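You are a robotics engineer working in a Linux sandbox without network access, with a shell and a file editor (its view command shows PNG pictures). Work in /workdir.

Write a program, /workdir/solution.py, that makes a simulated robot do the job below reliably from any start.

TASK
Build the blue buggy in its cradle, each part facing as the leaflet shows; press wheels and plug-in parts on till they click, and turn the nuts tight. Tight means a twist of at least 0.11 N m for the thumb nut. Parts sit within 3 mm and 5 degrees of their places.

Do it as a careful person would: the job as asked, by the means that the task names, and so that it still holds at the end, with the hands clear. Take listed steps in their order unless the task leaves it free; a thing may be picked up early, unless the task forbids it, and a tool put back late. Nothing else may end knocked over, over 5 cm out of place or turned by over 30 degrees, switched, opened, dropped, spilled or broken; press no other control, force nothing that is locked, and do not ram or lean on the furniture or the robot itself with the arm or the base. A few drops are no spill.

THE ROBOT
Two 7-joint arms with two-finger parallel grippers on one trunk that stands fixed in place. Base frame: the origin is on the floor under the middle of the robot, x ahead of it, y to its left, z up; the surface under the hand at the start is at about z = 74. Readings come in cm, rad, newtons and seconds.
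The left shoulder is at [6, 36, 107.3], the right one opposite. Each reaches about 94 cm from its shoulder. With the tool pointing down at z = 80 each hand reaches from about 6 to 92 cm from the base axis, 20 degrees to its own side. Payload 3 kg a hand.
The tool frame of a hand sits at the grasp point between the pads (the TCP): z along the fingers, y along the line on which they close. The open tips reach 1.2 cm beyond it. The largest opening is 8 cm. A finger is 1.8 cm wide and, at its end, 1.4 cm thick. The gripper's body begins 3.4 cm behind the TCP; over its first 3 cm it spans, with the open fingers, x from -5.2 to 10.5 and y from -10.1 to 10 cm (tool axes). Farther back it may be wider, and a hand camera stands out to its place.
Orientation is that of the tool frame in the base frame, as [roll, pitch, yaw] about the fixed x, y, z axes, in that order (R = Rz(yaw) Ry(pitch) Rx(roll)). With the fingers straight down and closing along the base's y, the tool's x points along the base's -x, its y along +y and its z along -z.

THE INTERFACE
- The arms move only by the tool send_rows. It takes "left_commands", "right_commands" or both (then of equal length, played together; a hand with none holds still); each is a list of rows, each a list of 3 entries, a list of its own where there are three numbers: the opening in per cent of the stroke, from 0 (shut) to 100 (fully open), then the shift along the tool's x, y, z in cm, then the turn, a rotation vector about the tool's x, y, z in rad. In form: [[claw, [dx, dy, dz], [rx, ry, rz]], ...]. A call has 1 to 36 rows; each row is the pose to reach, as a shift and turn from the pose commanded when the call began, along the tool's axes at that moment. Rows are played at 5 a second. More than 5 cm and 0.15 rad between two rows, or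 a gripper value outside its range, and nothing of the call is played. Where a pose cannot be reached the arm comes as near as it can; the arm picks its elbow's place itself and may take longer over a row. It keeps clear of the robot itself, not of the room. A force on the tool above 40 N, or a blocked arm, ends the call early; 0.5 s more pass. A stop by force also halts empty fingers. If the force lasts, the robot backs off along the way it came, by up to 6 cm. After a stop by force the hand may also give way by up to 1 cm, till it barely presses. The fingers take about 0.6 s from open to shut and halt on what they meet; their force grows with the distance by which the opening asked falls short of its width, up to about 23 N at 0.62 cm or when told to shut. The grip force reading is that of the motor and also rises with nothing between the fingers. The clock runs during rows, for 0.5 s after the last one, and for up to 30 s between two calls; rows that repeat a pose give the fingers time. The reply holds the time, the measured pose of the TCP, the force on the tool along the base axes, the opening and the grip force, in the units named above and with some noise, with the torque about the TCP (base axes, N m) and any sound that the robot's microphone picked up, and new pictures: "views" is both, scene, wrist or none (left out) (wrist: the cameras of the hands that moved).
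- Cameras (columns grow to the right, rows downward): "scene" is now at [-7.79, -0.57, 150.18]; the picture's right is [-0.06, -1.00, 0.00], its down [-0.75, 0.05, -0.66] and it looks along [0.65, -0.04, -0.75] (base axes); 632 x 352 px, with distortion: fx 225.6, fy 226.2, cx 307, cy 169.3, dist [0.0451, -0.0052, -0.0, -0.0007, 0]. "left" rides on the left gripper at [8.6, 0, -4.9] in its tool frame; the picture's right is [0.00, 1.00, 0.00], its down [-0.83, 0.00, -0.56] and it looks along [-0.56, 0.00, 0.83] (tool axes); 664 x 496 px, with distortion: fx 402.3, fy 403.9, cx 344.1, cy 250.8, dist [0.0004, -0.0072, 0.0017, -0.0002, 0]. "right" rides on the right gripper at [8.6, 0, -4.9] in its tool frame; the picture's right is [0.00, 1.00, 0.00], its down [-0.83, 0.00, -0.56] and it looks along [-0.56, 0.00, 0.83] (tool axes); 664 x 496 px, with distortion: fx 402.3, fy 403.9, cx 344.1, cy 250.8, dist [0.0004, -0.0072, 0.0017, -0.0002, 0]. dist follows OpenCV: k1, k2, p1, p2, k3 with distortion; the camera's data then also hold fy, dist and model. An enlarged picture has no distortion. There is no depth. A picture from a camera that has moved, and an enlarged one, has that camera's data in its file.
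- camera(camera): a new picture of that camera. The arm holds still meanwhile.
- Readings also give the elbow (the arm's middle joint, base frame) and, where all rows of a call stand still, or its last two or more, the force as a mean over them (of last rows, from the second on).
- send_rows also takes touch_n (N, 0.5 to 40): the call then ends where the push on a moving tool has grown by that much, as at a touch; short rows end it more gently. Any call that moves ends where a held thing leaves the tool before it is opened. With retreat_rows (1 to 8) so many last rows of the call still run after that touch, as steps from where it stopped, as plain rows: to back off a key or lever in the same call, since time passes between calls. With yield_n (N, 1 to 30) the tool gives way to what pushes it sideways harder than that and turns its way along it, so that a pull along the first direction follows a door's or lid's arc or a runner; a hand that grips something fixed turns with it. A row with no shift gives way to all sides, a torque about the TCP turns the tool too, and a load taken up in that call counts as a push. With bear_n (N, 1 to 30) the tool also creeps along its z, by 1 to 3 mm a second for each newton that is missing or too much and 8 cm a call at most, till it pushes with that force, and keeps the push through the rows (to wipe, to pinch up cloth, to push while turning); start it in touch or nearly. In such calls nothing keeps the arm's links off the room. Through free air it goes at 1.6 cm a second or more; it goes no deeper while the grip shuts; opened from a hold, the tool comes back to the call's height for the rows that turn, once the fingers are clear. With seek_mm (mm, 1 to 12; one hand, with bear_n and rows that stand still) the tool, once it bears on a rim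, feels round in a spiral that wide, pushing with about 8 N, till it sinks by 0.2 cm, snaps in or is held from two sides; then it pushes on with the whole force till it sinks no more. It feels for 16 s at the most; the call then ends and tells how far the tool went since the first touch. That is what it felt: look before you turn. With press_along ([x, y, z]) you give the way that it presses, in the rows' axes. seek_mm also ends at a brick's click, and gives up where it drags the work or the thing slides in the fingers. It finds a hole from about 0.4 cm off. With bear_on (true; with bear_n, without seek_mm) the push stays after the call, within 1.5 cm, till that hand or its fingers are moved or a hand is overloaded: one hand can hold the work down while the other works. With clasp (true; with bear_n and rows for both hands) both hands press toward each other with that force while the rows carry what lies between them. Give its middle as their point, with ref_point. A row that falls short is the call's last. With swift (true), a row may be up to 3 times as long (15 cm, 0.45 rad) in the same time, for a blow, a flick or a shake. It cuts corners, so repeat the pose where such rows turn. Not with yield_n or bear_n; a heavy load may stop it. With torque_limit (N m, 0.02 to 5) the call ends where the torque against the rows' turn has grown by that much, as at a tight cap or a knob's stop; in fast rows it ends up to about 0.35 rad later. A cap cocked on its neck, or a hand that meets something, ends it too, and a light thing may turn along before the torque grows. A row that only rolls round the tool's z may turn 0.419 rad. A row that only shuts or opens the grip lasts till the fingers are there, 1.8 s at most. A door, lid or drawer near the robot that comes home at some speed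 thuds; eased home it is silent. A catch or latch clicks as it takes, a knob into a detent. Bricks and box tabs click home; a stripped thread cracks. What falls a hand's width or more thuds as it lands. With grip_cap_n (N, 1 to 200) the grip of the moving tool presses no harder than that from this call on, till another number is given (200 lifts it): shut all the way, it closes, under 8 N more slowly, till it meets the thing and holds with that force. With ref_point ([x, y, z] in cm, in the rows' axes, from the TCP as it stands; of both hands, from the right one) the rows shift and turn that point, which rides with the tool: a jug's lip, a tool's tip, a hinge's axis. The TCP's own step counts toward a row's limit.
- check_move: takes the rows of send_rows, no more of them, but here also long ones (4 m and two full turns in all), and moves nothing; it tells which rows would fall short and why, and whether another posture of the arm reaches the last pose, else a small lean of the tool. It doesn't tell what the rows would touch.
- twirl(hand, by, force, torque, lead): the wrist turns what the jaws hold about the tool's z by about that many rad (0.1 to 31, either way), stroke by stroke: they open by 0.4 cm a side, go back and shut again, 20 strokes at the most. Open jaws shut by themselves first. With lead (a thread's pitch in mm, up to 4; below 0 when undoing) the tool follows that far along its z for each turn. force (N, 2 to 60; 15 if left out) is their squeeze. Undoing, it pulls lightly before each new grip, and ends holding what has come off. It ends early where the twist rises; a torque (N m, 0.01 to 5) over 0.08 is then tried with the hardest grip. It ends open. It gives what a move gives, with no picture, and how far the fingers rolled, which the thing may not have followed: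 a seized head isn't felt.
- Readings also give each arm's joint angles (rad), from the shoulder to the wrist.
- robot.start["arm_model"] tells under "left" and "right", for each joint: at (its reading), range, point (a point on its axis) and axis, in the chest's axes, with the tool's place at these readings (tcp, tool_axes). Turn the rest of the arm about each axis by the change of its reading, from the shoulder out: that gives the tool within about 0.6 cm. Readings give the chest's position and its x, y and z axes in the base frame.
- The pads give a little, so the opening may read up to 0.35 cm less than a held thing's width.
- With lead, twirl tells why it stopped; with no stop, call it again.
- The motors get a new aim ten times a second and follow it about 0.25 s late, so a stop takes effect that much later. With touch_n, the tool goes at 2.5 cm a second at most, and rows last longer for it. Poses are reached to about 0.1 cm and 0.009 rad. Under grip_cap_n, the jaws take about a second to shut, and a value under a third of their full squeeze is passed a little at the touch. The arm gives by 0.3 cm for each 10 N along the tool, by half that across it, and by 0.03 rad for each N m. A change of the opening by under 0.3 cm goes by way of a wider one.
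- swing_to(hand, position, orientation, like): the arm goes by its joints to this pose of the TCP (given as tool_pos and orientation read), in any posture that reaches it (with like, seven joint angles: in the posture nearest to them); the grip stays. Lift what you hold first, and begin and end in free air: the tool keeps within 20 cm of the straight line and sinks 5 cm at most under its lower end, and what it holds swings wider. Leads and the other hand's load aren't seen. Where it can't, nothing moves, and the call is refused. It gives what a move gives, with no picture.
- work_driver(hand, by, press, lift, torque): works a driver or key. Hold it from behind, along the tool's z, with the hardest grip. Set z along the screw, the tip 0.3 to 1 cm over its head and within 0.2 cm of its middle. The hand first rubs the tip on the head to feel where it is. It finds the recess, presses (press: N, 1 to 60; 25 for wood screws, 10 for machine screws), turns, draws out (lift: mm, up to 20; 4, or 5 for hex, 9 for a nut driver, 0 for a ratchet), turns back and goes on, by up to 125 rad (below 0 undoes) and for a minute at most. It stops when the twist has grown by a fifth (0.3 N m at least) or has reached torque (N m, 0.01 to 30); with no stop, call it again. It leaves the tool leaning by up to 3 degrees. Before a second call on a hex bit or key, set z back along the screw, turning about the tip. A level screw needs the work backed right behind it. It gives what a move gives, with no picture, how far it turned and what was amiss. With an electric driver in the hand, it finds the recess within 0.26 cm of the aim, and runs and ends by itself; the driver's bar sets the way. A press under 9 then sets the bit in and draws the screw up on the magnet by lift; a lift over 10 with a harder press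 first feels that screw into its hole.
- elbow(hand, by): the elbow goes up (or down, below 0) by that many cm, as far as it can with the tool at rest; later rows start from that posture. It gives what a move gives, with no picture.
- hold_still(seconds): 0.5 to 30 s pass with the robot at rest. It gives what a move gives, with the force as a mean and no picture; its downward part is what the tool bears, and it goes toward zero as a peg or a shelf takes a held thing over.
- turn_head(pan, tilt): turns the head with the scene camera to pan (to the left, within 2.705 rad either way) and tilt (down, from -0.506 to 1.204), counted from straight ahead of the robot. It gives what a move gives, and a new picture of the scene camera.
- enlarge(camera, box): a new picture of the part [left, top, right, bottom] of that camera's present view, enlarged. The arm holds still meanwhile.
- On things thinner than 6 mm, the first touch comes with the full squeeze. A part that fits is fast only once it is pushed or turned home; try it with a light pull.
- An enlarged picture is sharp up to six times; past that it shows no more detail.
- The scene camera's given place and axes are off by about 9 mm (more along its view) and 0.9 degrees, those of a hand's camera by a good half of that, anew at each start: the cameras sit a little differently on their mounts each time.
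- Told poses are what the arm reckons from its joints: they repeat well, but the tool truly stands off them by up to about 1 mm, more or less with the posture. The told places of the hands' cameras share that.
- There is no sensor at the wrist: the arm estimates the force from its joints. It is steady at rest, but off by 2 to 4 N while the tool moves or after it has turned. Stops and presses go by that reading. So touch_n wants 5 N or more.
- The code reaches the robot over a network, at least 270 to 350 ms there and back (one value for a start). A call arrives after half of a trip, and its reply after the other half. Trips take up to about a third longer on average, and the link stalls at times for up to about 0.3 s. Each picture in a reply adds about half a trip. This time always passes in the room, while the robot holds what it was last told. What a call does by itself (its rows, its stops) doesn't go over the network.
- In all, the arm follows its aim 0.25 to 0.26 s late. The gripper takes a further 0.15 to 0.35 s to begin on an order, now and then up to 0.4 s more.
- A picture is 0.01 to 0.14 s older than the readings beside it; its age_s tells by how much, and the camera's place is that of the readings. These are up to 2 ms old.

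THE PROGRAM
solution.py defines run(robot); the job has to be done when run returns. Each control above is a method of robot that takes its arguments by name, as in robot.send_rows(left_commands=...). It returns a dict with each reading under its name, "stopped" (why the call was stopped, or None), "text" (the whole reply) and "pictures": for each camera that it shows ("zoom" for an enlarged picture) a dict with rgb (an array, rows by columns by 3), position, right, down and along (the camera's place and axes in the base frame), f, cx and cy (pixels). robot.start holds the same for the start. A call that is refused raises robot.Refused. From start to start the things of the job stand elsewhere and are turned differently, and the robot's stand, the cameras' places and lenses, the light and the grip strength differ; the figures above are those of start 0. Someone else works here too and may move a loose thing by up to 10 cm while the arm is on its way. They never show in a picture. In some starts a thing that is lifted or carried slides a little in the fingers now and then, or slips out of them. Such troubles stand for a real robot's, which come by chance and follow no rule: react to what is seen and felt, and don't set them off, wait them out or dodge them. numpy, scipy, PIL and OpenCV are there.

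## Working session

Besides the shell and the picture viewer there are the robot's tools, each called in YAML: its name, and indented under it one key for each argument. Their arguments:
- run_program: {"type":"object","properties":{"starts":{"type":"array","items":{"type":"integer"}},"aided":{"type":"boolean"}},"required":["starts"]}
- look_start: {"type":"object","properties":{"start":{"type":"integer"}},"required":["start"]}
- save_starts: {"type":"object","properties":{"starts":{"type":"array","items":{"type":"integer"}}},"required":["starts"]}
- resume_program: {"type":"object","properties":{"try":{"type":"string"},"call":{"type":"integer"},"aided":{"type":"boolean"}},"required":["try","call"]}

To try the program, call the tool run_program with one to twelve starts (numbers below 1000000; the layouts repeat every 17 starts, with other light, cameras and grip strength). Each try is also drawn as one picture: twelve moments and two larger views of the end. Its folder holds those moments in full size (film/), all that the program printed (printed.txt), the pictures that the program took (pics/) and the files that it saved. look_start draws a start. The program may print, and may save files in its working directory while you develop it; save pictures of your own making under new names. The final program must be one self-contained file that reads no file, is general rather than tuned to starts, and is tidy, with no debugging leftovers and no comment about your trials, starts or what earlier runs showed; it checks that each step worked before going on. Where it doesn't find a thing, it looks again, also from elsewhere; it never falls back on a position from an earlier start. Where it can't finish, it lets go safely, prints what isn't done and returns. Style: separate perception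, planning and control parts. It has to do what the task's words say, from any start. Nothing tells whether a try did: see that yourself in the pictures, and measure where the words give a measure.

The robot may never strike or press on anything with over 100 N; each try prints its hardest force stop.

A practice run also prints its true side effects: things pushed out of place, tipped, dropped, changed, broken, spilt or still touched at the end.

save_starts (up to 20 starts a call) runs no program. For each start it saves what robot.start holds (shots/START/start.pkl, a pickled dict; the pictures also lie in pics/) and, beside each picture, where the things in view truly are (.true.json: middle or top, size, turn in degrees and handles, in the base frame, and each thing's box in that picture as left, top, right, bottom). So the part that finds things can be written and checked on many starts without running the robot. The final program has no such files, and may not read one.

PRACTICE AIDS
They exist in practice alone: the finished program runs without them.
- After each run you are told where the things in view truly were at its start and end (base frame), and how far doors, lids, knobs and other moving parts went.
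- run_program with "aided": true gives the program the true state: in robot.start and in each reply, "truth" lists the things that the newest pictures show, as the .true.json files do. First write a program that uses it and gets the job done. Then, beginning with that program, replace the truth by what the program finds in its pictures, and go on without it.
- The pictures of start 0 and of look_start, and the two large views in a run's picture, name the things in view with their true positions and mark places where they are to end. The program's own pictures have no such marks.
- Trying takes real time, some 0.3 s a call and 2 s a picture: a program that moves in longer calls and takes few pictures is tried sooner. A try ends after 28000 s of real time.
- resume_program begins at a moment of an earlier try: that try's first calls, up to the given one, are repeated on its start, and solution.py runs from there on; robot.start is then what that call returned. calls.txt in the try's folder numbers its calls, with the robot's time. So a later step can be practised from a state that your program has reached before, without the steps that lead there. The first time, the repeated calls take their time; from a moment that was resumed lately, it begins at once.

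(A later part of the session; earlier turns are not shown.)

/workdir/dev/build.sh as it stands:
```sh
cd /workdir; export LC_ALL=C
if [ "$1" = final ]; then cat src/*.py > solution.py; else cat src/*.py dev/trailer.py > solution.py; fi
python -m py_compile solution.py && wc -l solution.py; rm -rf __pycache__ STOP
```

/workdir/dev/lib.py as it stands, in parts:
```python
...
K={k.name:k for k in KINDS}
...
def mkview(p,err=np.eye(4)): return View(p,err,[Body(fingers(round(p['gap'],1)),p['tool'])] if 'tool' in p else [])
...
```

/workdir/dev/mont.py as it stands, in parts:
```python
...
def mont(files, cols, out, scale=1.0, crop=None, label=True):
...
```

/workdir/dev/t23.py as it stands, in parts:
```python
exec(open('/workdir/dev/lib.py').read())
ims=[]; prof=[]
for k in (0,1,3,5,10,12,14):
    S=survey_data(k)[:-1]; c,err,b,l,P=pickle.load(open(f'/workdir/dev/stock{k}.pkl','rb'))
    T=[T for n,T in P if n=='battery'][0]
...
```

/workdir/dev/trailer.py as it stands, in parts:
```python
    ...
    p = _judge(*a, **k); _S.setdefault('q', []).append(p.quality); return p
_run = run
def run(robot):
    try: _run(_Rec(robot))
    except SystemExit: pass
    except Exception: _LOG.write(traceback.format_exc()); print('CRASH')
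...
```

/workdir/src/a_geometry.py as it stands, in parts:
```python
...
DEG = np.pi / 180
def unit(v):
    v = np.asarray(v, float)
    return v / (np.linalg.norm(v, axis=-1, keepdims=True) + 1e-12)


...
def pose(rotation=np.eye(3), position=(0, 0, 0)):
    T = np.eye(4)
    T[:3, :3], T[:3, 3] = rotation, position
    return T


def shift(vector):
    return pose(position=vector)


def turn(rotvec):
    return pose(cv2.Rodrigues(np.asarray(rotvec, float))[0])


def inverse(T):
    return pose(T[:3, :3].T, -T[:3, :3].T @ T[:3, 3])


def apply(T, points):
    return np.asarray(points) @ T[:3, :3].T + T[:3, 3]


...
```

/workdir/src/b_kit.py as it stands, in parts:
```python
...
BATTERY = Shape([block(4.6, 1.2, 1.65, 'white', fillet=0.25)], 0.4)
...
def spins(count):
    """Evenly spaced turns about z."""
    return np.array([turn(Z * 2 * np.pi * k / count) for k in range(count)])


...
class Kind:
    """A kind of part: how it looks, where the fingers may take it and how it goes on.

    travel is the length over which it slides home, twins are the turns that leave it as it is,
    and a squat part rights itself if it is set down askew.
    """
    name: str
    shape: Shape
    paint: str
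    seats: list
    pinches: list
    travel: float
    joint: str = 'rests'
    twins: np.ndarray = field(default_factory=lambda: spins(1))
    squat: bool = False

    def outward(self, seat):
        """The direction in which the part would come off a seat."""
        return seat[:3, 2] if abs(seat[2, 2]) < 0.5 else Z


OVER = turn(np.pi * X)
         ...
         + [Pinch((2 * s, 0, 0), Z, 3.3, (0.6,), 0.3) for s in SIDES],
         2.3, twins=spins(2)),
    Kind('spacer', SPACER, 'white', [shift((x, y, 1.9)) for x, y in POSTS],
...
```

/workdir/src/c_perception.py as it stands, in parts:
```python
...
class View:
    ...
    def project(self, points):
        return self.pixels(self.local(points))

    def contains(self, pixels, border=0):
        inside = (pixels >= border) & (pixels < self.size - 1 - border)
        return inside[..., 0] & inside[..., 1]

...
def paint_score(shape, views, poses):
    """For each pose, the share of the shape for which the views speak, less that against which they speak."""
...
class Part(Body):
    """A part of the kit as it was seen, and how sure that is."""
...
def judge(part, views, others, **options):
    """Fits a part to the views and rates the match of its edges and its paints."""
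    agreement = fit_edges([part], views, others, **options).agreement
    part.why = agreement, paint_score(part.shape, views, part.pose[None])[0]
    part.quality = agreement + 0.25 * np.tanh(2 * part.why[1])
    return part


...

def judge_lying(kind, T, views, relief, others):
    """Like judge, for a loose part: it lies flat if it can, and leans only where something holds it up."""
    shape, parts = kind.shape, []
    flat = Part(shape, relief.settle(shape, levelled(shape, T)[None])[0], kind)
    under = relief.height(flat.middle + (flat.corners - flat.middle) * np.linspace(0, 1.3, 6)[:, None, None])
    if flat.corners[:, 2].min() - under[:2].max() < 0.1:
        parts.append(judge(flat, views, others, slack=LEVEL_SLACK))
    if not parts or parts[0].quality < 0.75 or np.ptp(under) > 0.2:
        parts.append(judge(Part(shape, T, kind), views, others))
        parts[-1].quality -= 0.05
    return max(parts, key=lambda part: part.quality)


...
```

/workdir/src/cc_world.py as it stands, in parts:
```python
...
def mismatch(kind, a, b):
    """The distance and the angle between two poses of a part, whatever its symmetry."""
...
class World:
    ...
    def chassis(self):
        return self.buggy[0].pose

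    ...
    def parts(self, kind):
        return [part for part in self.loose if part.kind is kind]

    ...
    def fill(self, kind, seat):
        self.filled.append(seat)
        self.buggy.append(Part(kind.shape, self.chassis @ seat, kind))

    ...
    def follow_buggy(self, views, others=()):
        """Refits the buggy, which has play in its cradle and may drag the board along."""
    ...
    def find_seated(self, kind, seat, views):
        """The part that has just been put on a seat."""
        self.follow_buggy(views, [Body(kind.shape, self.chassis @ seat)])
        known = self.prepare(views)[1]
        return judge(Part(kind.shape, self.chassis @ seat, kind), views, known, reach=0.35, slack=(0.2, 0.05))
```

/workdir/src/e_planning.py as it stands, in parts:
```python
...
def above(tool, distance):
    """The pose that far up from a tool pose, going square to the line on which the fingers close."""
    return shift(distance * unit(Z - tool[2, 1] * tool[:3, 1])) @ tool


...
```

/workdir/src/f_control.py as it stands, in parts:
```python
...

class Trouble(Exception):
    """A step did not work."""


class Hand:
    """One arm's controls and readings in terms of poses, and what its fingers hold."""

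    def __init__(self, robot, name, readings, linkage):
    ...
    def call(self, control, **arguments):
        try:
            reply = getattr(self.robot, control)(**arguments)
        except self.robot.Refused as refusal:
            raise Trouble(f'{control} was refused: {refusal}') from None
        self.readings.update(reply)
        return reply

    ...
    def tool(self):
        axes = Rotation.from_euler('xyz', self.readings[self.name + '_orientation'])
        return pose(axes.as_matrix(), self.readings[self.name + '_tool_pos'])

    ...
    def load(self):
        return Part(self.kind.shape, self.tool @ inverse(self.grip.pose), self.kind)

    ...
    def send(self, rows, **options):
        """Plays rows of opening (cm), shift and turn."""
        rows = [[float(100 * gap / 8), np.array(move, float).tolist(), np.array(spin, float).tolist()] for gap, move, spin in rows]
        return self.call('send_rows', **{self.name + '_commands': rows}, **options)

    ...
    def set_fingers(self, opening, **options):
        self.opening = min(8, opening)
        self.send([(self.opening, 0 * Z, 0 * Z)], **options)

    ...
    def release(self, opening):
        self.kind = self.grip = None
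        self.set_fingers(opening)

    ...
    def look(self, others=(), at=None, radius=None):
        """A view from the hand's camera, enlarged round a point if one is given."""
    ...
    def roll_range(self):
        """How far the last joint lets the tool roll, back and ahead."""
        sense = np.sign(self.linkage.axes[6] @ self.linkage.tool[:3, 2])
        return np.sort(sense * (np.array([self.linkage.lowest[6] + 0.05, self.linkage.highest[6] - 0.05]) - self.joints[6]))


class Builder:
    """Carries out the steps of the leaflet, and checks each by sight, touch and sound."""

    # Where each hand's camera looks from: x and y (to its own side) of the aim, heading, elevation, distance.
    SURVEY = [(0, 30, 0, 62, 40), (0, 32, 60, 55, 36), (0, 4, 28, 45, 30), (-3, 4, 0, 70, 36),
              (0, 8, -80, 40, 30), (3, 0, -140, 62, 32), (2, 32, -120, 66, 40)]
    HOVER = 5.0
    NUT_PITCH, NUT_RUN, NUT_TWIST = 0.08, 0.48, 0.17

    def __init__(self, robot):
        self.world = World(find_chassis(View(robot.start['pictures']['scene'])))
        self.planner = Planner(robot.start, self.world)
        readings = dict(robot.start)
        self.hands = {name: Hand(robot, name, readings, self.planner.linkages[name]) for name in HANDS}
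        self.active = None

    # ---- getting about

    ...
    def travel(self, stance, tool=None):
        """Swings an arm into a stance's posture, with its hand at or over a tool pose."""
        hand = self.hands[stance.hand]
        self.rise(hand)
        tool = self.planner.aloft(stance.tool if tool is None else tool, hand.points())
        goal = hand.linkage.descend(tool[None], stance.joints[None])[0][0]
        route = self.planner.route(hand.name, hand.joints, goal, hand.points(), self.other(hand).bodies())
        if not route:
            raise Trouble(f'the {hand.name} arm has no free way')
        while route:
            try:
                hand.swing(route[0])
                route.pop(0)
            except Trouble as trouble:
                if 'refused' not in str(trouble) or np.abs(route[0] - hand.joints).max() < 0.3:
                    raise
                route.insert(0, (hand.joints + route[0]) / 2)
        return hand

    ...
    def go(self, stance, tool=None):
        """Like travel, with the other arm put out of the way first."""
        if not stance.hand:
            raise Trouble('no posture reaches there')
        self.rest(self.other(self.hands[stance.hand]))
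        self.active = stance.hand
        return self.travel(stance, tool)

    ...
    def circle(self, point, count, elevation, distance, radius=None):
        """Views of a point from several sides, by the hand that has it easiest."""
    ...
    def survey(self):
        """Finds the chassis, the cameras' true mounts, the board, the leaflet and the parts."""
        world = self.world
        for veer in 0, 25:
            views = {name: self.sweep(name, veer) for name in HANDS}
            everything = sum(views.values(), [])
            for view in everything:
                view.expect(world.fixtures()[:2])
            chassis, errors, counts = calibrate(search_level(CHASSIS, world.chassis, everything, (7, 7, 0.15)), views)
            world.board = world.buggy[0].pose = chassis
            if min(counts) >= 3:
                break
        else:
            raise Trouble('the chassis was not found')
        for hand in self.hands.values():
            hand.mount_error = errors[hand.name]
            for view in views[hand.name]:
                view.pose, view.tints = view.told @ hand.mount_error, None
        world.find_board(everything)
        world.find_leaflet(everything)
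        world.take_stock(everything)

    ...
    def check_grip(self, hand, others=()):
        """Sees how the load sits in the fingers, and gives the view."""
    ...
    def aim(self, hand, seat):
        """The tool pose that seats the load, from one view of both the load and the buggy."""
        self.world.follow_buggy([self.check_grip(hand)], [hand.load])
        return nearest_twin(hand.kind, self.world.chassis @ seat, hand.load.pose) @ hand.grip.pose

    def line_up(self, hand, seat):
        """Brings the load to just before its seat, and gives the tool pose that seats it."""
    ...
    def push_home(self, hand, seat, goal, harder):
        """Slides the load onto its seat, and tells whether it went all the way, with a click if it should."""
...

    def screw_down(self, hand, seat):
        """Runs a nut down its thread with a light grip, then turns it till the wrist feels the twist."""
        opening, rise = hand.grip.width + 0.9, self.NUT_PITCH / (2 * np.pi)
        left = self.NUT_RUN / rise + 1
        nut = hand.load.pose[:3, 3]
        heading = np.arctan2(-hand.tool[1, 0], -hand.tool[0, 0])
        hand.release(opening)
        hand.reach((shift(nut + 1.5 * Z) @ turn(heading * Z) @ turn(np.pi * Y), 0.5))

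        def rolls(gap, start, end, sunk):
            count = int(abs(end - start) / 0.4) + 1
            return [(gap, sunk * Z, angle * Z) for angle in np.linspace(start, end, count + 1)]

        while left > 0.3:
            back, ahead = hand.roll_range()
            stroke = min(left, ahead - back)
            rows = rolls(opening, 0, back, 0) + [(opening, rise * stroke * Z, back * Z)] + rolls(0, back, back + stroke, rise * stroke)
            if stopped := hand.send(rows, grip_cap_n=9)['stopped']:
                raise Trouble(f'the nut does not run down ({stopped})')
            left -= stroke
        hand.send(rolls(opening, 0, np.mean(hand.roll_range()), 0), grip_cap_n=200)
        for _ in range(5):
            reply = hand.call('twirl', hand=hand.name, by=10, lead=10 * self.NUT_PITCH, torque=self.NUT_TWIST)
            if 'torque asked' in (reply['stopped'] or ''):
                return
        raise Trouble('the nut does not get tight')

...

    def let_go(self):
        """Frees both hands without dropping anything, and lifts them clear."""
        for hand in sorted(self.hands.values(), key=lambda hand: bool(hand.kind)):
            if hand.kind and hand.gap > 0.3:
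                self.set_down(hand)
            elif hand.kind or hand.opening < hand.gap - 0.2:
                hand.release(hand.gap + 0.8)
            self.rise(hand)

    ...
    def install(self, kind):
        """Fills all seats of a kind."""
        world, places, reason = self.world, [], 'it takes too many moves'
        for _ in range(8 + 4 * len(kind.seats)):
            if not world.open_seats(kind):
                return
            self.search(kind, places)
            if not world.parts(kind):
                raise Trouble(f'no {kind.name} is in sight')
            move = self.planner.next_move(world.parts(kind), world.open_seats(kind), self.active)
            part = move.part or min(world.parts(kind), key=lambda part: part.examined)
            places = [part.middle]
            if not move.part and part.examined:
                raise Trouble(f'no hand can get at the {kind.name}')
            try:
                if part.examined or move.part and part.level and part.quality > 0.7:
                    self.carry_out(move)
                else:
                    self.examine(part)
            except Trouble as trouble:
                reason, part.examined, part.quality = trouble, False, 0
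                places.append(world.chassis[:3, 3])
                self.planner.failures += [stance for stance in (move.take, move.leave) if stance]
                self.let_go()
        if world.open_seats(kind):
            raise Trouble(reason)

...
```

View /workdir/runs/017_start15/film.png

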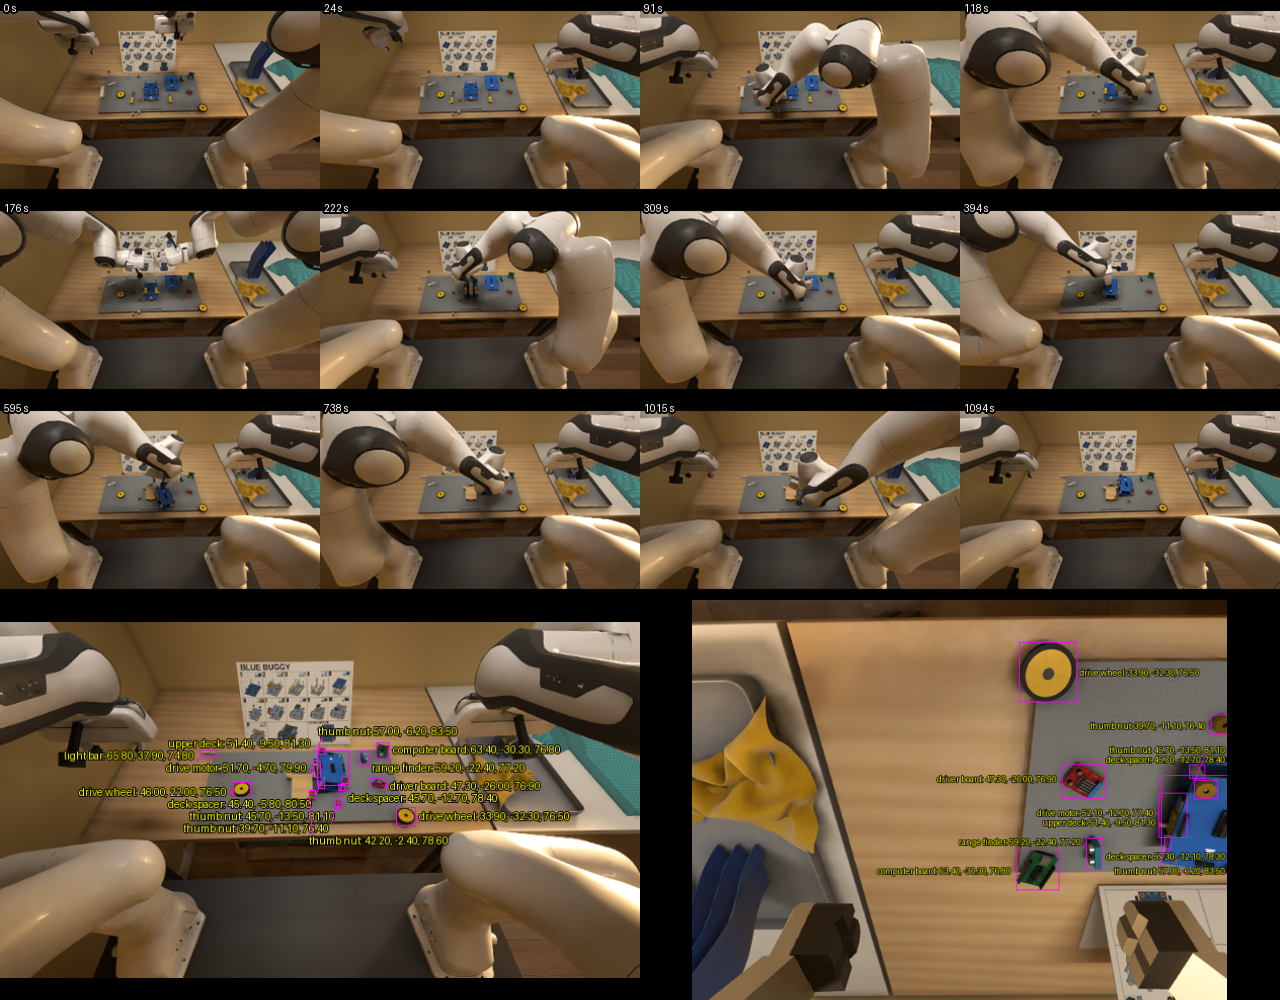

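```bash
cd /workdir; cut -c1-200 runs/017_start15/log.txt | sed -n '121,140p'; tail -1 runs/017_start15/log.txt; cat > dev/rec.py <<'E'
import pickle,cv2,glob,numpy as np
def rec(run,start=None):
    d=glob.glob('/workdir/runs/%03d_start%s'%(run,'*' if start is None else start))[0]
    out=[]; f=open(d+'/rec.pkl','rb')
    while True:
        try: e=pickle.load(f)
        except Exception: break
        if isinstance(e[2],dict): out.append(e)
    return out
def pic(e):
    p=list(e[2]['pictures'].values())[-1]; return dict(p,rgb=cv2.imdecode(p['rgb'],1))
def show(R,a,b):
    for i in range(a,min(b+1,len(R))):
        n,kw,r=R[i]; h=kw.get('hand') or kw.get('camera') or ('left' if 'left_commands' in kw else 'right')
        rows=kw.get(h+'_commands'); o={k:v for k,v in kw.items() if not k.endswith('commands') and k not in('hand','like','position','orientation','camera')}
        print(i,'%.1f'%r['clock'],n[:5],h[0],(len(rows),round(rows[-1][0]),np.round(rows[-1][1],2).tolist(),np.round(rows[-1][2],2).tolist()) if rows else '',o or '','P',r[h+'_tool_pos'],r[h+'_orientation'],'F',r[h+'_force'],'T',r[h+'_wrist_torque'][2],'g',r[h+'_finger_gap'],r[h+'_grasp_force'],(r['stopped'] or '')[:60])
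if __name__=='__main__':
    import sys; a=list(map(int,sys.argv[1:])); show(rec(a[0],a[1]),a[2],a[3])
E
python dev/rec.py 17 15 171 183; python dev/rec.py 17 15 211 218
```

```text
225 579s PLAN nut [45.8 -3.6 83.6] [-1 -16 110] q0.86 | l lean16 w2.0 c0.1 | l lean13 w2.0 c0.2 [5.8 -3.6] 1s
229 589s examine nut [45.9 -3.6 83.6] [-2 -15 113] q0.93 err[0.05 0.03 0.1 ] 2 moved 0.05 0.02
229 589s PLAN nut [45.9 -3.6 83.6] [-2 -15 113] q0.93 | l lean15 w2.0 c0.1 | l lean13 w2.0 c0.2 [5.8 -3.6] 1s
232 595s confirm True nut [45.9 -3.6 83.6] [-2 -16 113] q0.93 err[0.07 -0.03 0.14] [0.01 -0.05 0.04] [0.9 0.1 0. ] q [0.96 0.96]
234 601s gap 1.8 23.2
236 604s TROUBLE the nut slipped from the fingers
244 619s stock: missing ['nut'] chassis [48.22 1.02 78.49]
250 634s found nut [28.7 18.6 75.2] [-107 -11 -87] q0.62 err[-13.56 9.73 -1.23]
250 634s stock: missing [] chassis [48.22 1.02 78.49]
250 634s PLAN nut [42.2 8.9 76.4] [0 0 -177] q1.04 | r lean22 w2.0 c0.8 | r lean23 w2.0 c0.8 SPOT 10s
254 656s confirm True nut [42.2 9. 76.4] [0 0 -178] q1.04 err[-0.1 0.14 0.01] [-0.05 0.1 0.01] [-0. 0. -0.9] q [0.91 0.9 ]
256 661s gap 1.87 23.3
260 670s send_rows stopped in row 3 (right hand): TOUCH F [-2.7, 0.8, 2.8]
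262 673s PLAN nut [39.9 -11. 78.8] [1 0 -60] q0.00 | r lean1 w2.0 c0.3 | r lean13 w2.0 c0.2 [5.8 -3.6] 0s
267 682s examine nut [39.9 -10.9 76.5] [0 0 -43] q1.12 err[0.04 0.07 0.06] 2 moved 2.38 0.01
267 682s PLAN nut [39.9 -10.9 76.5] [0 0 -43] q1.12 | l lean0 w2.0 c0.1 | l lean13 w2.0 c0.3 [5.8 -3.6] 1s
271 690s confirm True nut [40. -11. 76.5] [0 0 -41] q1.12 err[0.09 -0.04 0.07] [0.05 -0.11 0.01] [-0. -0. 1.9] q [1. 1.]
272 693s send_rows stopped in row 7 (left hand): TOUCH F [-0.7, 2.0, -0.7]
272 693s TROUBLE the left hand fell 1.9 cm short (stopped in row 7 (left hand): the force on the tool changed by as much as was asked; the commanded pose now lies on the row's line, as far along as th
273 695s PLAN nut [40. -11. 76.5] [0 0 -41] q0.00 | l lean0 w2.0 c0.1 | l lean13 w2.0 c0.2 [-5.8 3.6] 0s
392 1094s END real 1823s cpu 268s
171 358.5 send_ l (11, 0, [-0.01, -0.06, 1.24], [-0.0, -0.0, -0.0]) {'touch_n': 6} P [53.77, 4.56, 84.56] [3.138, 0.005, 2.613] F [0.0, 1.1, 0.9] T -0.02 g 1.8 23.3 
172 360.2 send_ l (1, 36, [0.0, 0.0, 0.0], [0.0, 0.0, 0.0])  P [53.76, 4.54, 84.47] [3.138, 0.005, 2.613] F [0.9, -0.3, -1.6] T -0.19 g 2.92 0.2 
173 361.3 send_ l (1, 36, [-0.03, 0.08, -0.16], [0.0, 0.0, 0.0])  P [53.76, 4.52, 84.63] [-3.141, -0.003, 2.613] F [0.7, -0.7, -2.6] T -0.28 g 2.92 0.1 
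174 367.8 send_ l (22, 0, [0.0, 0.0, 0.07], [0.0, 0.0, 3.55]) {'grip_cap_n': 9} P [53.78, 4.54, 84.55] [-3.142, 0.007, -0.946] F [-2.5, -0.7, -1.5] T -0.44 g 1.84 8.7 
175 376.7 send_ l (30, 0, [0.0, 0.0, 0.07], [0.0, 0.0, 0.34]) {'grip_cap_n': 9} P [53.82, 4.61, 84.49] [3.142, 0.003, -1.279] F [0.0, 2.4, -1.6] T -0.53 g 1.84 9.3 
176 385.4 send_ l (31, 0, [0.0, 0.0, 0.07], [0.0, 0.0, 0.04]) {'grip_cap_n': 9} P [53.82, 4.55, 84.36] [3.14, 0.002, -1.323] F [0.5, -1.1, -2.2] T -0.57 g 1.84 7.8 
177 394.3 send_ l (31, 0, [0.0, 0.0, 0.07], [0.0, 0.0, 0.01]) {'grip_cap_n': 9} P [53.78, 4.55, 84.34] [-3.14, 0.005, -1.332] F [-1.0, 0.0, -2.6] T -0.5 g 1.84 7.5 
178 402.8 send_ l (31, 0, [0.0, 0.0, 0.07], [0.0, 0.0, 0.01]) {'grip_cap_n': 9} P [53.77, 4.57, 84.24] [-3.141, 0.0, -1.337] F [0.7, -0.3, -2.0] T -0.33 g 1.84 8.0 
179 411.5 send_ l (31, 0, [0.0, 0.0, 0.07], [0.0, 0.0, 0.0]) {'grip_cap_n': 9} P [53.8, 4.58, 84.2] [3.142, 0.003, -1.34] F [0.8, 0.5, -2.0] T -0.64 g 1.84 8.6 
180 420.2 send_ l (31, 0, [0.0, 0.0, 0.07], [0.0, 0.0, 0.0]) {'grip_cap_n': 9} P [53.82, 4.54, 84.15] [3.142, 0.005, -1.342] F [0.0, 0.3, -1.4] T -0.42 g 1.84 7.8 
181 427.1 send_ l (19, 0, [0.0, 0.0, 0.01], [-0.0, -0.0, -4.69]) {'grip_cap_n': 9} P [53.78, 4.56, 84.15] [3.141, -0.002, -2.932] F [0.7, -0.7, -2.8] T -0.08 g 1.91 8.3 
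182 429.2 send_ l (5, 36, [0.0, 0.0, 0.0], [0.0, 0.0, 1.51]) {'grip_cap_n': 200} P [53.76, 4.51, 84.11] [-3.138, -0.002, 1.834] F [0.0, -0.8, -1.5] T -0.29 g 2.92 0.1 
183 473.4 twirl l  {'by': 10, 'lead': 0.8, 'torque': 0.17} P [53.87, 4.59, 84.19] [-3.142, 0.002, 1.314] F [0.2, -1.3, -2.2] T -0.29 g 3.1 0.2 the twist at the wrist rose to the torque asked for
211 530.8 send_ l (12, 0, [-0.06, 0.04, 1.37], [0.0, 0.0, 0.0]) {'touch_n': 6} P [42.25, -2.58, 84.52] [-3.138, -0.006, 2.342] F [0.2, -0.1, 3.8] T 0.09 g 1.8 23.0 
212 533.0 send_ l (1, 36, [0.0, 0.0, 0.0], [0.0, 0.0, 0.0])  P [42.25, -2.58, 84.52] [-3.138, -0.007, 2.34] F [0.4, -0.8, -1.2] T 0.06 g 2.92 0.0 
213 534.0 send_ l (1, 36, [0.02, 0.06, -0.1], [-0.0, -0.01, -0.0])  P [42.25, -2.46, 84.42] [-3.138, -0.007, 2.34] F [1.2, -1.7, -1.5] T 0.07 g 2.92 0.0 
214 540.5 send_ l (22, 0, [0.0, 0.0, 0.07], [0.0, 0.0, 3.52]) {'grip_cap_n': 9} P [42.17, -2.49, 84.3] [3.141, -0.002, -1.181] F [-2.7, -0.9, -0.8] T -0.06 g 1.84 8.7 
215 548.9 send_ l (30, 0, [0.0, 0.0, 0.07], [0.0, 0.0, 0.33]) {'grip_cap_n': 9} P [42.17, -2.57, 84.25] [-3.14, 0.002, -1.508] F [-2.8, -2.4, -0.4] T -0.08 g 1.84 8.5 
216 558.4 send_ l (31, 0, [0.0, 0.0, 0.07], [0.0, 0.0, 0.04]) {'grip_cap_n': 9} P [42.26, -2.52, 84.24] [3.14, 0.002, -1.55] F [-0.3, -0.5, 1.7] T -0.09 g 1.87 8.6 
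217 564.8 send_ l (31, 0, [0.0, 0.0, 0.07], [0.0, 0.0, 0.01]) {'grip_cap_n': 9} P [42.25, -2.54, 84.15] [3.14, -0.002, -2.413] F [2.5, -1.1, 0.2] T 0.24 g 0.0 0.0 stopped in row 17 (left hand): the held thing left the tool;
218 566.5 send_ l (4, 36, [0.01, 0.0, -3.26], [0.0, 0.0, 0.0])  P [42.18, -2.57, 87.37] [3.14, -0.002, -2.413] F [1.2, -0.3, -1.2] T 0.03 g 2.92 0.1 
```

```bash
cd /workdir; cat dev/mont.py; ls runs/017_start15/film; python - <<'E'
import sys; sys.path.insert(0,'dev')
from rec import *; from mont import mont
R=rec(17,15)
idx=[i for i in range(205,240) if R[i][2].get('pictures')]
print(idx)
mont([np.ascontiguousarray(pic(R[i])['rgb'][::-1,::-1,::-1]) for i in (170,210,220,222,232,238)],3,'dev/v.png')
for i in (170,185,208,210,220,232,238):
    print(i,[(t['name'][:9],np.round(t['centre'],2).tolist(),t.get('turn'),t.get('tilt')) for t in R[i][2]['truth'] if t['name'] in('thumb nut','upper deck')])
show(R,232,238)
E
```

```text
import cv2, numpy as np, sys
def mont(files, cols, out, scale=1.0, crop=None, label=True):
    ims=[]
    for f in files:
        im=cv2.imread(f) if isinstance(f,str) else f
        if crop: im=im[crop[1]:crop[3],crop[0]:crop[2]]
        if scale!=1: im=cv2.resize(im,None,fx=scale,fy=scale,interpolation=cv2.INTER_CUBIC if scale>1 else cv2.INTER_AREA)
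        im=im.copy()
        if label and isinstance(f,str): cv2.putText(im,f[-28:],(3,12),0,0.4,(0,255,255),1)
        ims.append(im)
    h=max(i.shape[0] for i in ims); w=max(i.shape[1] for i in ims)
    rows=(len(ims)+cols-1)//cols
    M=np.zeros((rows*h,cols*w,3),np.uint8)
    for k,i in enumerate(ims):
        r,c=divmod(k,cols); M[r*h:r*h+i.shape[0],c*w:c*w+i.shape[1]]=i
    cv2.imwrite(out,M)
if __name__=='__main__':
    mont(sys.argv[4:],int(sys.argv[2]),sys.argv[1],float(sys.argv[3]))
00_0s.png
01_24s.png
02_91s.png
03_118s.png
04_176s.png
05_222s.png
06_309s.png
07_394s.png
08_595s.png
09_738s.png
10_1015s.png
11_1094s.png
[208, 210, 221, 223, 225, 227, 229, 232]Traceback (most recent call last):
  File "<stdin>", line 6, in <module>
  File "/workdir/dev/rec.py", line 11, in pic
    p=list(e[2]['pictures'].values())[-1]; return dict(p,rgb=cv2.imdecode(p['rgb'],1))
      ~~~~~~~~~~~~~~~~~~~~~~~~~~~~~~~^^^^
IndexError: list index out of range
```

View /workdir/dev/v.png

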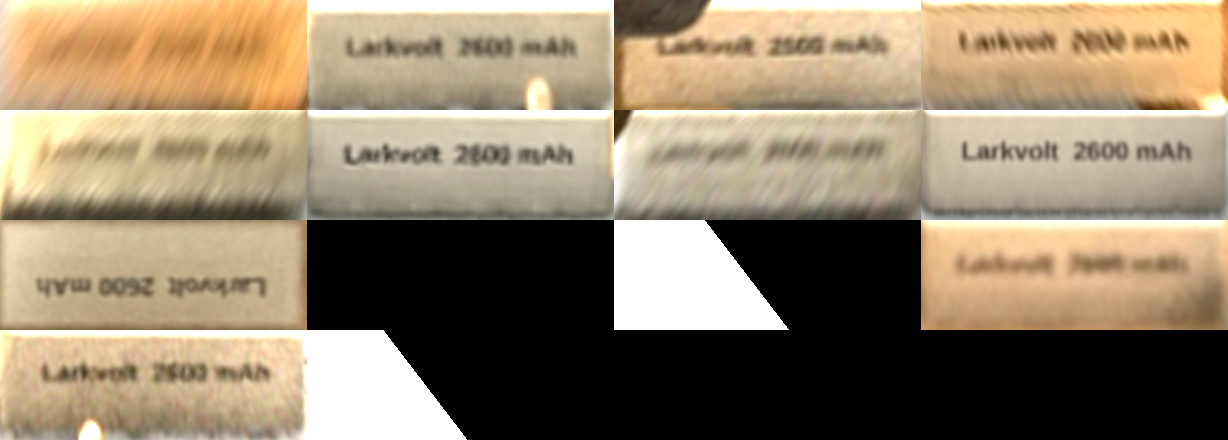

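```bash
cd /workdir; python - <<'E'
import sys; sys.path.insert(0,'dev')
from rec import *; from mont import mont
R=rec(17,15)
idx=[i for i in range(232,246) if R[i][2].get('pictures')]
print(idx)
mont([np.ascontiguousarray(pic(R[i])['rgb'][::-1,::-1,::-1]) for i in (170,210,221,229,232,idx[1])],3,'dev/v.png',0.8)
print(R[210][2]['truth'][0])
for i in (170,185,208,210,221,232,idx[1]):
    print(i,[(t['name'][:9],np.round(t['centre'],2).tolist(),t.get('turn'),t.get('tilt')) for t in R[i][2]['truth'] if t['name'] in('thumb nut','upper deck')])
show(R,232,238)
E
```

```text
[232, 240, 242, 244]
{'name': 'drive motor', 'centre': [47.4, 5.2, 79.5], 'size': [2.2, 6.4, 3.1], 'yaw': 7.0, 'tilt': 90, 'foot_top_z': [78.4, 80.6]}
170 [('upper dec', [47.9, 1.0, 82.2], None, 0), ('thumb nut', [53.7, 4.6, 84.8], None, 0), ('thumb nut', [70.8, 35.3, 74.6], None, 0), ('thumb nut', [47.6, 13.3, 76.4], None, 0), ('thumb nut', [41.1, 8.6, 76.4], None, 0)]
185 [('upper dec', [48.0, 1.0, 82.2], None, 0), ('thumb nut', [53.9, 4.6, 83.2], None, 0), ('thumb nut', [70.8, 35.3, 74.6], None, 0), ('thumb nut', [47.6, 13.3, 76.4], None, 0), ('thumb nut', [41.1, 8.6, 76.4], None, 0)]
208 [('upper dec', [48.0, 1.0, 82.2], None, 0), ('thumb nut', [53.9, 4.6, 83.2], None, 0), ('thumb nut', [68.6, 23.7, 74.9], None, 90), ('thumb nut', [42.1, -2.5, 87.0], None, 0), ('thumb nut', [41.1, 8.6, 76.4], None, 0)]
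210 [('upper dec', [48.0, 1.0, 82.2], None, 0), ('thumb nut', [53.9, 4.6, 83.2], None, 0), ('thumb nut', [68.6, 23.7, 74.9], None, 90), ('thumb nut', [42.1, -2.4, 84.8], None, 0), ('thumb nut', [41.1, 8.6, 76.4], None, 0)]
221 [('upper dec', [41.1, -8.1, 81.3], None, 17), ('thumb nut', [36.5, -13.2, 81.1], None, 17), ('thumb nut', [68.6, 23.7, 74.9], None, 90), ('thumb nut', [45.8, -3.6, 83.5], None, 17), ('thumb nut', [42.3, 8.9, 76.4], None, 0)]
232 [('upper dec', [41.1, -8.1, 81.3], None, 17), ('thumb nut', [36.5, -13.2, 81.1], None, 17), ('thumb nut', [68.6, 23.7, 74.9], None, 90), ('thumb nut', [45.8, -3.6, 83.5], None, 17), ('thumb nut', [42.3, 8.9, 76.4], None, 0)]
240 [('upper dec', [50.6, -9.5, 81.3], None, 18), ('thumb nut', [45.1, -13.6, 81.1], None, 18), ('thumb nut', [68.6, 23.7, 74.9], None, 90), ('thumb nut', [56.1, -6.0, 83.6], None, 18), ('thumb nut', [42.3, 8.9, 76.4], None, 0)]Traceback (most recent call last):
  File "<stdin>", line 10, in <module>
  File "/workdir/dev/rec.py", line 16, in show
    print(i,'%.1f'%r['clock'],n[:5],h[0],(len(rows),round(rows[-1][0]),np.round(rows[-1][1],2).tolist(),np.round(rows[-1][2],2).tolist()) if rows else '',o or '','P',r[h+'_tool_pos'],r[h+'_orientation'],'F',r[h+'_force'],'T',r[h+'_wrist_torque'][2],'g',r[h+'_finger_gap'],r[h+'_grasp_force'],(r['stopped'] or '')[:60])
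                   ~^^^^^^^^^
KeyError: 'clock'
```

View /workdir/dev/v.png

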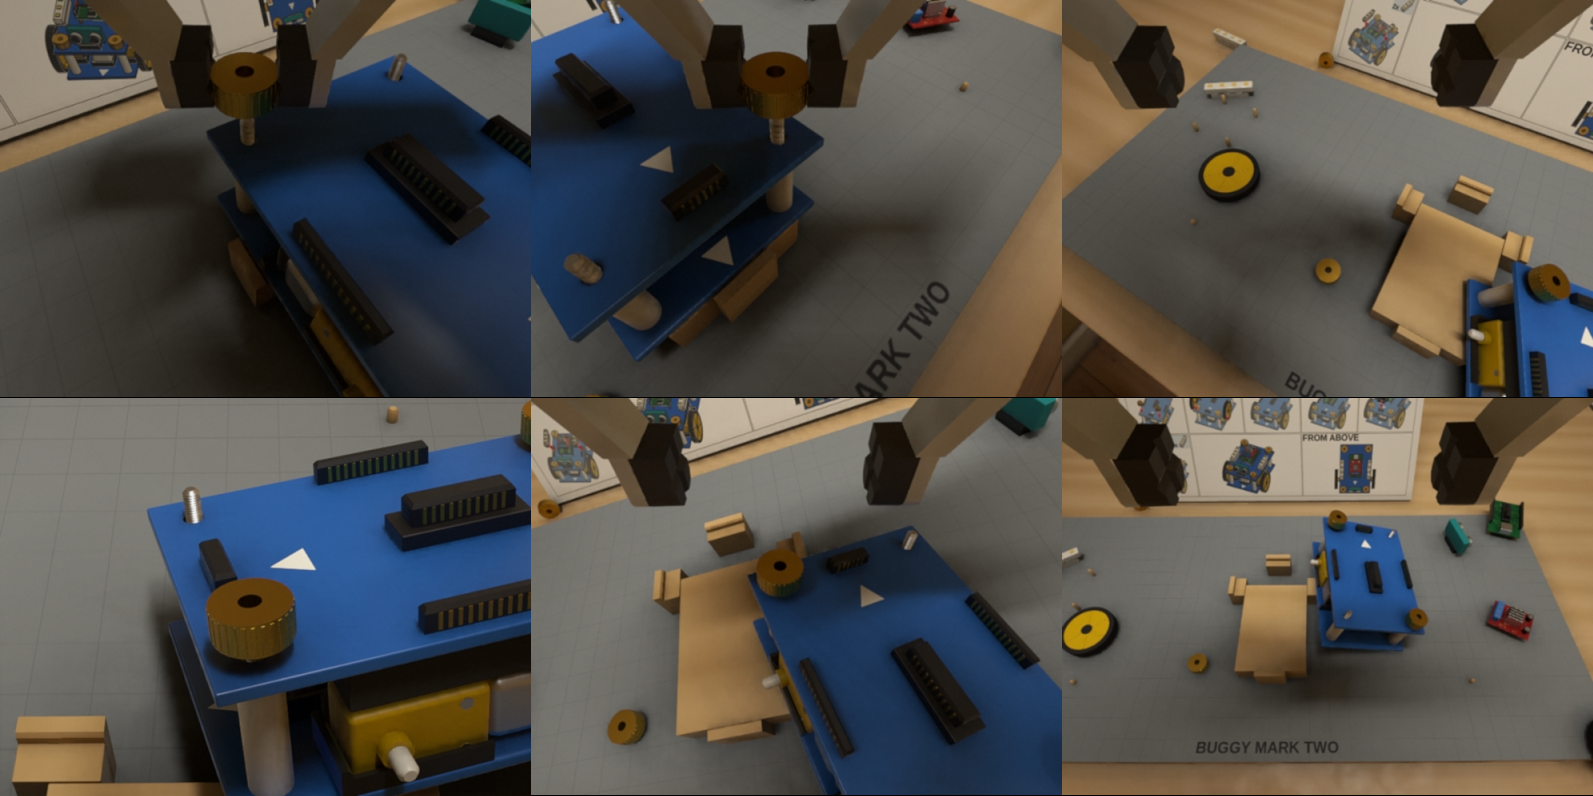

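```bash
cd /workdir; sed -i "s/print(i,'%.1f'%r\['clock'\]/if 'clock' in r: print(i,'%.1f'%r['clock']/" dev/rec.py; python - <<'E'
import sys; sys.path.insert(0,'dev')
from rec import *
R=rec(17,15)
print(R[183][2]['text'][:900]); print(R[183][2]['strokes'])
print(R[192][2]['text'][:400]); show(R,189,194)
print(R[210][2].keys(), {k:v for k,v in pic(R[210]).items() if k!='rgb'})
E
```

```text
clock: 473.4
left_tool_pos: [53.87, 4.59, 84.19]
left_orientation: [-3.142, 0.002, 1.314]
left_force: [0.2, -1.3, -2.2]
left_mean force: [0.29, -1.19, -2.51]
left_wrist_torque: [0.06, -0.46, -0.29]
left_finger_gap: 3.1
left_grasp_force: 0.2
left_joint angles: [0.225, 0.457, 0.349, 2.131, -0.267, 0.593, -1.065]
left_elbow: [25.71, 28.61, 132.22]
right_tool_pos: [34.0, -40.0, 107.96]
right_orientation: [3.141, 0.0, -3.14]
right_force: [-0.8, 1.6, 0.2]
right_mean force: [-0.81, 1.59, 0.05]
right_wrist_torque: [-0.2, 0.14, 0.03]
right_finger_gap: 2.12
right_grasp_force: 0.0
right_joint angles: [-0.126, -0.895, -0.014, 2.801, -0.012, 1.236, -0.131]
right_elbow: [-13.42, -33.69, 133.5]
chest position: [0.02, -0.01, 107.31]
chest axes: [[1.0, 0.0, 0.0], [0.0, 1.0, 0.0], [0.0, 0.0, 1.0]]
head pan, tilt: [-0.037, 0.937]
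fingers rolled: 6.737
strokes: 6
stopped: the twist at the wrist rose to the 
6
clock: 490.4
left_tool_pos: [54.28, -2.24, 87.96]
left_orientation: [3.129, 0.0, 2.354]
left_force: [-1.7, 0.6, -0.2]
left_wrist_torque: [-0.11, -0.55, -0.06]
left_finger_gap: 0.0
left_grasp_force: 18.2
left_joint angles: [0.654, 0.454, 0.017, 1.969, -0.031, 0.719, -0.094]
left_elbow: [22.78, 22.9, 132.11]
right_tool_pos: [33.95, -40.06, 107.97]
right_orientation: [3.141, 0.0, -3.141]
right_force:
189 484.4 send_ l (9, 42, [-0.13, 0.04, 5.02], [0.0, -0.0, -0.02]) {'touch_n': 8} P [70.94, 35.31, 75.35] [3.14, 0.005, 3.086] F [-0.1, 0.7, 0.1] T 0.18 g 3.42 0.1 
190 486.0 send_ l (1, 0, [0.0, 0.0, 0.0], [0.0, 0.0, 0.0]) {'grip_cap_n': 200} P [70.92, 35.32, 75.33] [3.14, 0.005, 3.086] F [-0.8, 0.9, 0.2] T 0.09 g 1.91 23.4 
191 488.1 send_ l (6, 0, [-0.06, 0.02, -12.57], [0.0, 0.0, 0.0])  P [70.95, 35.34, 87.9] [3.14, 0.005, 3.086] F [-1.8, 0.4, 0.1] T 0.05 g 1.91 22.6 
192 490.4 swing l   P [54.28, -2.24, 87.96] [3.129, 0.0, 2.354] F [-1.7, 0.6, -0.2] T -0.06 g 0.0 18.2 stopped (left hand): the held thing left the tool; the comma
193 491.8 send_ l (1, 10, [0.0, 0.0, 0.0], [0.0, 0.0, 0.0])  P [54.32, -2.15, 87.95] [3.129, -0.002, 2.356] F [-1.4, 0.7, 0.6] T -0.06 g 0.79 0.0 
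194 494.9 swing l   P [63.37, 35.17, 94.7] [3.14, -0.042, 3.138] F [-1.2, 0.3, 1.4] T 0.16 g 0.79 0.1 
dict_keys(['stopped', 'text', 'taken', 'truth', 'pictures']) {'position': array([36.24,  3.68, 90.6 ]), 'right': array([ 0.7178,  0.6962, -0.0051]), 'down': array([ 0.5803, -0.5942,  0.5569]), 'along': array([ 0.3847, -0.4027, -0.8306]), 'f': 402.3, 'cx': 344.1, 'cy': 250.8, 'fy': 403.9, 'dist': array([ 0.0004, -0.0072,  0.0017, -0.0002,  0.    ]), 'model': 'radial', 'age_s': 0.027}
```

```bash
cd /workdir; cat > dev/ed.py <<'E'
def rep(f,a,b,n=1):
    p='/workdir/'+(f if '/' in f else {'a':'src/a_geometry.py','b':'src/b_kit.py','c':'src/c_perception.py','w':'src/cc_world.py','d':'src/d_kinematics.py','e':'src/e_planning.py','f':'src/f_control.py','t':'dev/trailer.py'}[f]); s=open(p).read()
    if isinstance(a,tuple):
        assert s.count(a[0])==1,(a[0],s.count(a[0])); i=s.index(a[0]); j=s.index(a[1],i+1) if a[1] else len(s); s=s[:i]+b+s[j:]
    else:
        assert s.count(a)==n,(a,s.count(a)); s=s.replace(a,b)
    open(p,'w').write(s)
E
python - <<'E'
import sys; sys.path.insert(0,'/workdir/dev')
from ed import rep
rep('b','''    travel is the length over which it slides home, twins are the turns that leave it as it is,
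    and a squat part rights itself if it is set down askew.
''','''    travel is the length over which it slides home, twins are the turns that leave it as it is,
    a squat part rights itself if it is set down askew, and lettering is the height of the line of
    print on the sides of a part that shows by nothing else which way is up.
''')
rep('b','''    squat: bool = False
''','''    squat: bool = False
    lettering: float = 0.0
''')
rep('b',"2.3, twins=spins(2)),","2.3, twins=spins(2), lettering=0.3),")
rep('c','''    part.why = agreement, paint_score(part.shape, views, part.pose[None])[0]
    part.quality = agreement + 0.25 * np.tanh(2 * part.why[1])
''','''    part.quality = agreement + 0.25 * np.tanh(2 * paint_score(part.shape, views, part.pose[None])[0])
''')
rep('c','''def judge_lying(''','''def right_way_up(part, views):
    """The part, turned over if its lettering says so. Where none shows, it is taken to stand upright."""
    if not part.kind.lettering:
        return part
    evidence = 0.01 * part.pose[2, 2]
    length, side, _ = part.shape.high
    x, z = np.meshgrid(np.linspace(-0.7, 0.7, 60) * length, np.array([3, 1, -1, -3]) * part.kind.lettering)
    for view, face in itertools.product(views, part.pose @ part.kind.twins):
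        points = apply(face, np.dstack([x, np.full(x.shape, side), z]))
        pixels, facing = np.float32(view.project(points)), unit(view.eye - points.mean((0, 1))) @ face[:3, 1]
        if facing > 0.15 and view.contains(pixels).all():
            light = np.log(cv2.remap(view.radiance, pixels, None, cv2.INTER_LINEAR).sum(2) + 0.01)
            evidence += facing * np.median([1 / 3, -1, 1, -1 / 3] @ light)
    return part if evidence > 0 else replace(part, pose=part.pose @ OVER)


def judge_lying(''')
rep('c','''        parts[-1].quality -= 0.05
    return max(parts, key=lambda part: part.quality)''','''        parts[-1].quality -= 0.05
    return right_way_up(max(parts, key=lambda part: part.quality), views)''')
rep('f','NUT_PITCH, NUT_RUN, NUT_TWIST = 0.08, 0.48, 0.17','''NUT_PITCH, NUT_RUN, NUT_TWIST = 0.08, 0.48, 0.17
    # The tool's height over the deck while it turns a nut: the fingertips then pass over the sockets.
    NUT_HOLD = 1.95''')
rep('f',('    def screw_down(','    def let_go('),'''    def screw_down(self, hand, seat, nut):
        """Runs a nut down its thread with a light grip, and turns it on till the wrist feels the twist."""
        opening, deck = 2.7, (self.world.chassis @ seat)[2, 3]
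        left = 2 * np.pi * (min(nut[2] - deck + 0.1, self.NUT_RUN) / self.NUT_PITCH + 1)
        heading = np.arctan2(-hand.tool[1, 0], -hand.tool[0, 0])
        hold = shift((*nut[:2], deck + self.NUT_HOLD)) @ turn(heading * Z) @ turn(np.pi * Y)
        hand.opening = opening
        hand.reach((shift(Z * max(0.1, hand.tool[2, 3] - hold[2, 3])) @ hold, 1), (hold, 0.5))

        def rolls(gap, start, end):
            return [(gap, 0 * Z, angle * Z) for angle in np.linspace(start, end, int(abs(end - start) / 0.4) + 2)]

        while left > 0.3:
            back, ahead = hand.roll_range()
            stroke = min(left, ahead - back)
            if hand.send(rolls(opening, 0, back) + rolls(0, back, back + stroke), grip_cap_n=9)['stopped']:
                hand.set_fingers(opening)
                return False
            left -= stroke
        hand.send(rolls(opening, 0, np.mean(hand.roll_range())), grip_cap_n=200)
        return any('torque asked' in (hand.call('twirl', hand=hand.name, by=10, lead=10 * self.NUT_PITCH,
                                                torque=self.NUT_TWIST)['stopped'] or '') for _ in range(3))

    def inspect(self, hand, kind, seat):
        """Lifts the open hand off a seat. Gives the part that is seen there, and whether it sits true."""
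        hand.reach((above(hand.tool, 2), 0.7), (above(hand.tool, self.HOVER), 2), within=1)
        views = [hand.look()]
        for second_look in False, True:
            if second_look:
                views = self.circle(part.middle, 2, 45 * DEG, 23, 8) or views
            part = self.world.find_seated(kind, seat, views)
            distance, angle = mismatch(kind, part.pose, self.world.chassis @ seat)
            if part.quality > 0.4 and distance < 0.24 and angle < 4 * DEG:
                return part, True
        return part, False

    def tighten(self, stance, seat):
        """Screws down the nut that a hand has set on its post."""
        hand, part = self.hands[stance.hand], self.hands[stance.hand].load
        hand.release(stance.opening)
        for attempt in range(3):
            if attempt:
                self.go(stance, shift(2 * Z) @ stance.tool)
            tight = self.screw_down(hand, seat, part.pose[:3, 3])
            part, seated = self.inspect(hand, part.kind, seat)
            offset = apply(inverse(self.world.chassis @ seat), part.middle)
            if tight and seated or part.quality < 0.4 or np.hypot(*offset[:2]) > 0.3:
                return part, tight and seated
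        raise Stuck('a nut does not get tight')

    def fit(self, stance, seat):
        """Puts a hand's load on a seat. If it then does not sit there, it counts as loose again."""
        kind = self.hands[stance.hand].kind
        outward = self.world.chassis[:3, :3] @ kind.outward(seat)
        hand = self.go(stance, shift(outward * (kind.travel + 0.6) + 2 * Z) @ stance.tool)
        for attempt in range(4):
            goal = self.line_up(hand, seat)
            if self.push_home(hand, seat, goal, min(attempt, 2)):
                break
            hand.reach((shift(outward * (kind.travel + 0.6)) @ goal, 0.5))
        else:
            raise Trouble(f'the {kind.name} does not go home')
        if kind.joint == 'screws':
            part, seated = self.tighten(stance, seat)
        else:
            hand.release(stance.opening)
            part, seated = self.inspect(hand, kind, seat)
        if not (seated or kind.joint == 'clicks' and part.quality > 0.4):
            self.world.loose.append(replace(part, quality=0))
            raise Trouble(f'the {kind.name} does not sit in its place')
        self.world.fill(kind, seat)

''')
rep('f','''class Trouble(Exception):
    """A step did not work."""
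''','''class Trouble(Exception):
    """A step did not work, and may be tried again."""


class Stuck(Exception):
    """The job cannot go on."""
''')
rep('f','''        self.world.follow_buggy([self.check_grip(hand)], [hand.load])
''','''        if self.world.follow_buggy([self.check_grip(hand)], [hand.load]) < 0.3:
            raise Trouble('the buggy is not where it was')
''')
rep('f',"raise Trouble('the chassis was not found')","raise Stuck('the chassis was not found')")
rep('f',"raise Trouble(f'no {kind.name} is in sight')","raise Stuck(f'no {kind.name} is in sight')")
rep('f',"raise Trouble(f'no hand can get at","raise Stuck(f'no hand can get at")
rep('f',"raise Trouble(reason)","raise Stuck(reason)")
rep('f','''        except Trouble as trouble:
            print''','''        except (Trouble, Stuck) as trouble:
            print''')
rep('w','''        return judge(Part(kind.shape, self.chassis @ seat, kind), views, known, reach=0.35, slack=(0.2, 0.05))''',
'''        home, proud = (judge(Part(kind.shape, self.chassis @ shift(out * kind.outward(seat)) @ seat, kind), views, known,
                             reach=0.35, slack=(0.2, 0.05)) for out in (0, 0.45))
        return proud if proud.quality > home.quality + 0.03 else home''')
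rep('t','''_run = run
''','''_run = run
_START = int(os.getcwd().rpartition('start')[2] or 0) if 'start' in os.getcwd() else 0
exec(open('/workdir/dev/opts.py').read())
''')
E
cat > dev/opts.py <<'E'
def _skip(*names):
    f = Builder.install
    Builder.install = lambda s, k: None if k.name in names else f(s, k)
if _START % 17 not in (2, 8, 15): _skip('nut')
E
cat > dev/t24.py <<'E'
exec(open('/workdir/dev/lib.py').read())
src=open('/workdir/src/c_perception.py').read(); i=src.index('def right_way_up'); j=src.index('def judge_lying')
exec(src[i:j].replace('return part if evidence > 0 else replace(part, pose=part.pose @ OVER)','return evidence'))
for k in range(17):
    S=survey_data(k)[:-1]; c,err,b,l,P=pickle.load(open(f'/workdir/dev/stock{k}.pkl','rb'))
    for T in [T for n,T in P if n=='battery']:
        if T[2,2]<-0.5: T=T@OVER
        V=[mkview(p,err[p['hand']]) for p in S]
        print(k,round(T[2,2],1),[e for v in V if (e:=round(float(right_way_up(Part(BATTERY,T,K['battery']),[v])-0.01*T[2,2]),2))])
E
python dev/t24.py; sh dev/build.sh
```

```text
0 1.0 [0.34, 0.38, 0.22]
1 1.0 [0.21, 0.23, 0.52]
2 1.0 [0.05, 0.05, 0.12, 0.29]
3 1.0 [0.07, 0.04, 0.63, 0.07, 0.15, 0.13, 0.47]
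4 1.0 [0.24, 0.06, 0.44]
5 1.0 [0.04, 0.15, 0.48, 0.03, 0.1, 0.21, 0.42, 0.3]
6 1.0 [0.11, 0.19, 0.44, 0.34, 0.12, 0.32, 0.61, 0.37]
8 1.0 [0.07, 0.08, 0.59, 0.26, 0.31, 0.53, 0.36]
9 1.0 [0.08, 0.02, 0.08, -0.07, 0.37]
10 -0.0 [-0.48, -0.12, -0.53, -0.12]
11 1.0 [0.24, 0.39, 0.6, 0.28, 0.45]
12 1.0 [0.38, 0.36, 0.02, 0.26]
13 1.0 [0.06, 0.04, 0.06]
14 1.0 [0.06, 0.31, 0.04, 0.04, 0.41, 0.05]
15 1.0 [0.45, 0.01, 0.08, 0.56]
16 1.0 [0.05, 0.19, 0.4, 0.56]
2012 solution.py
```

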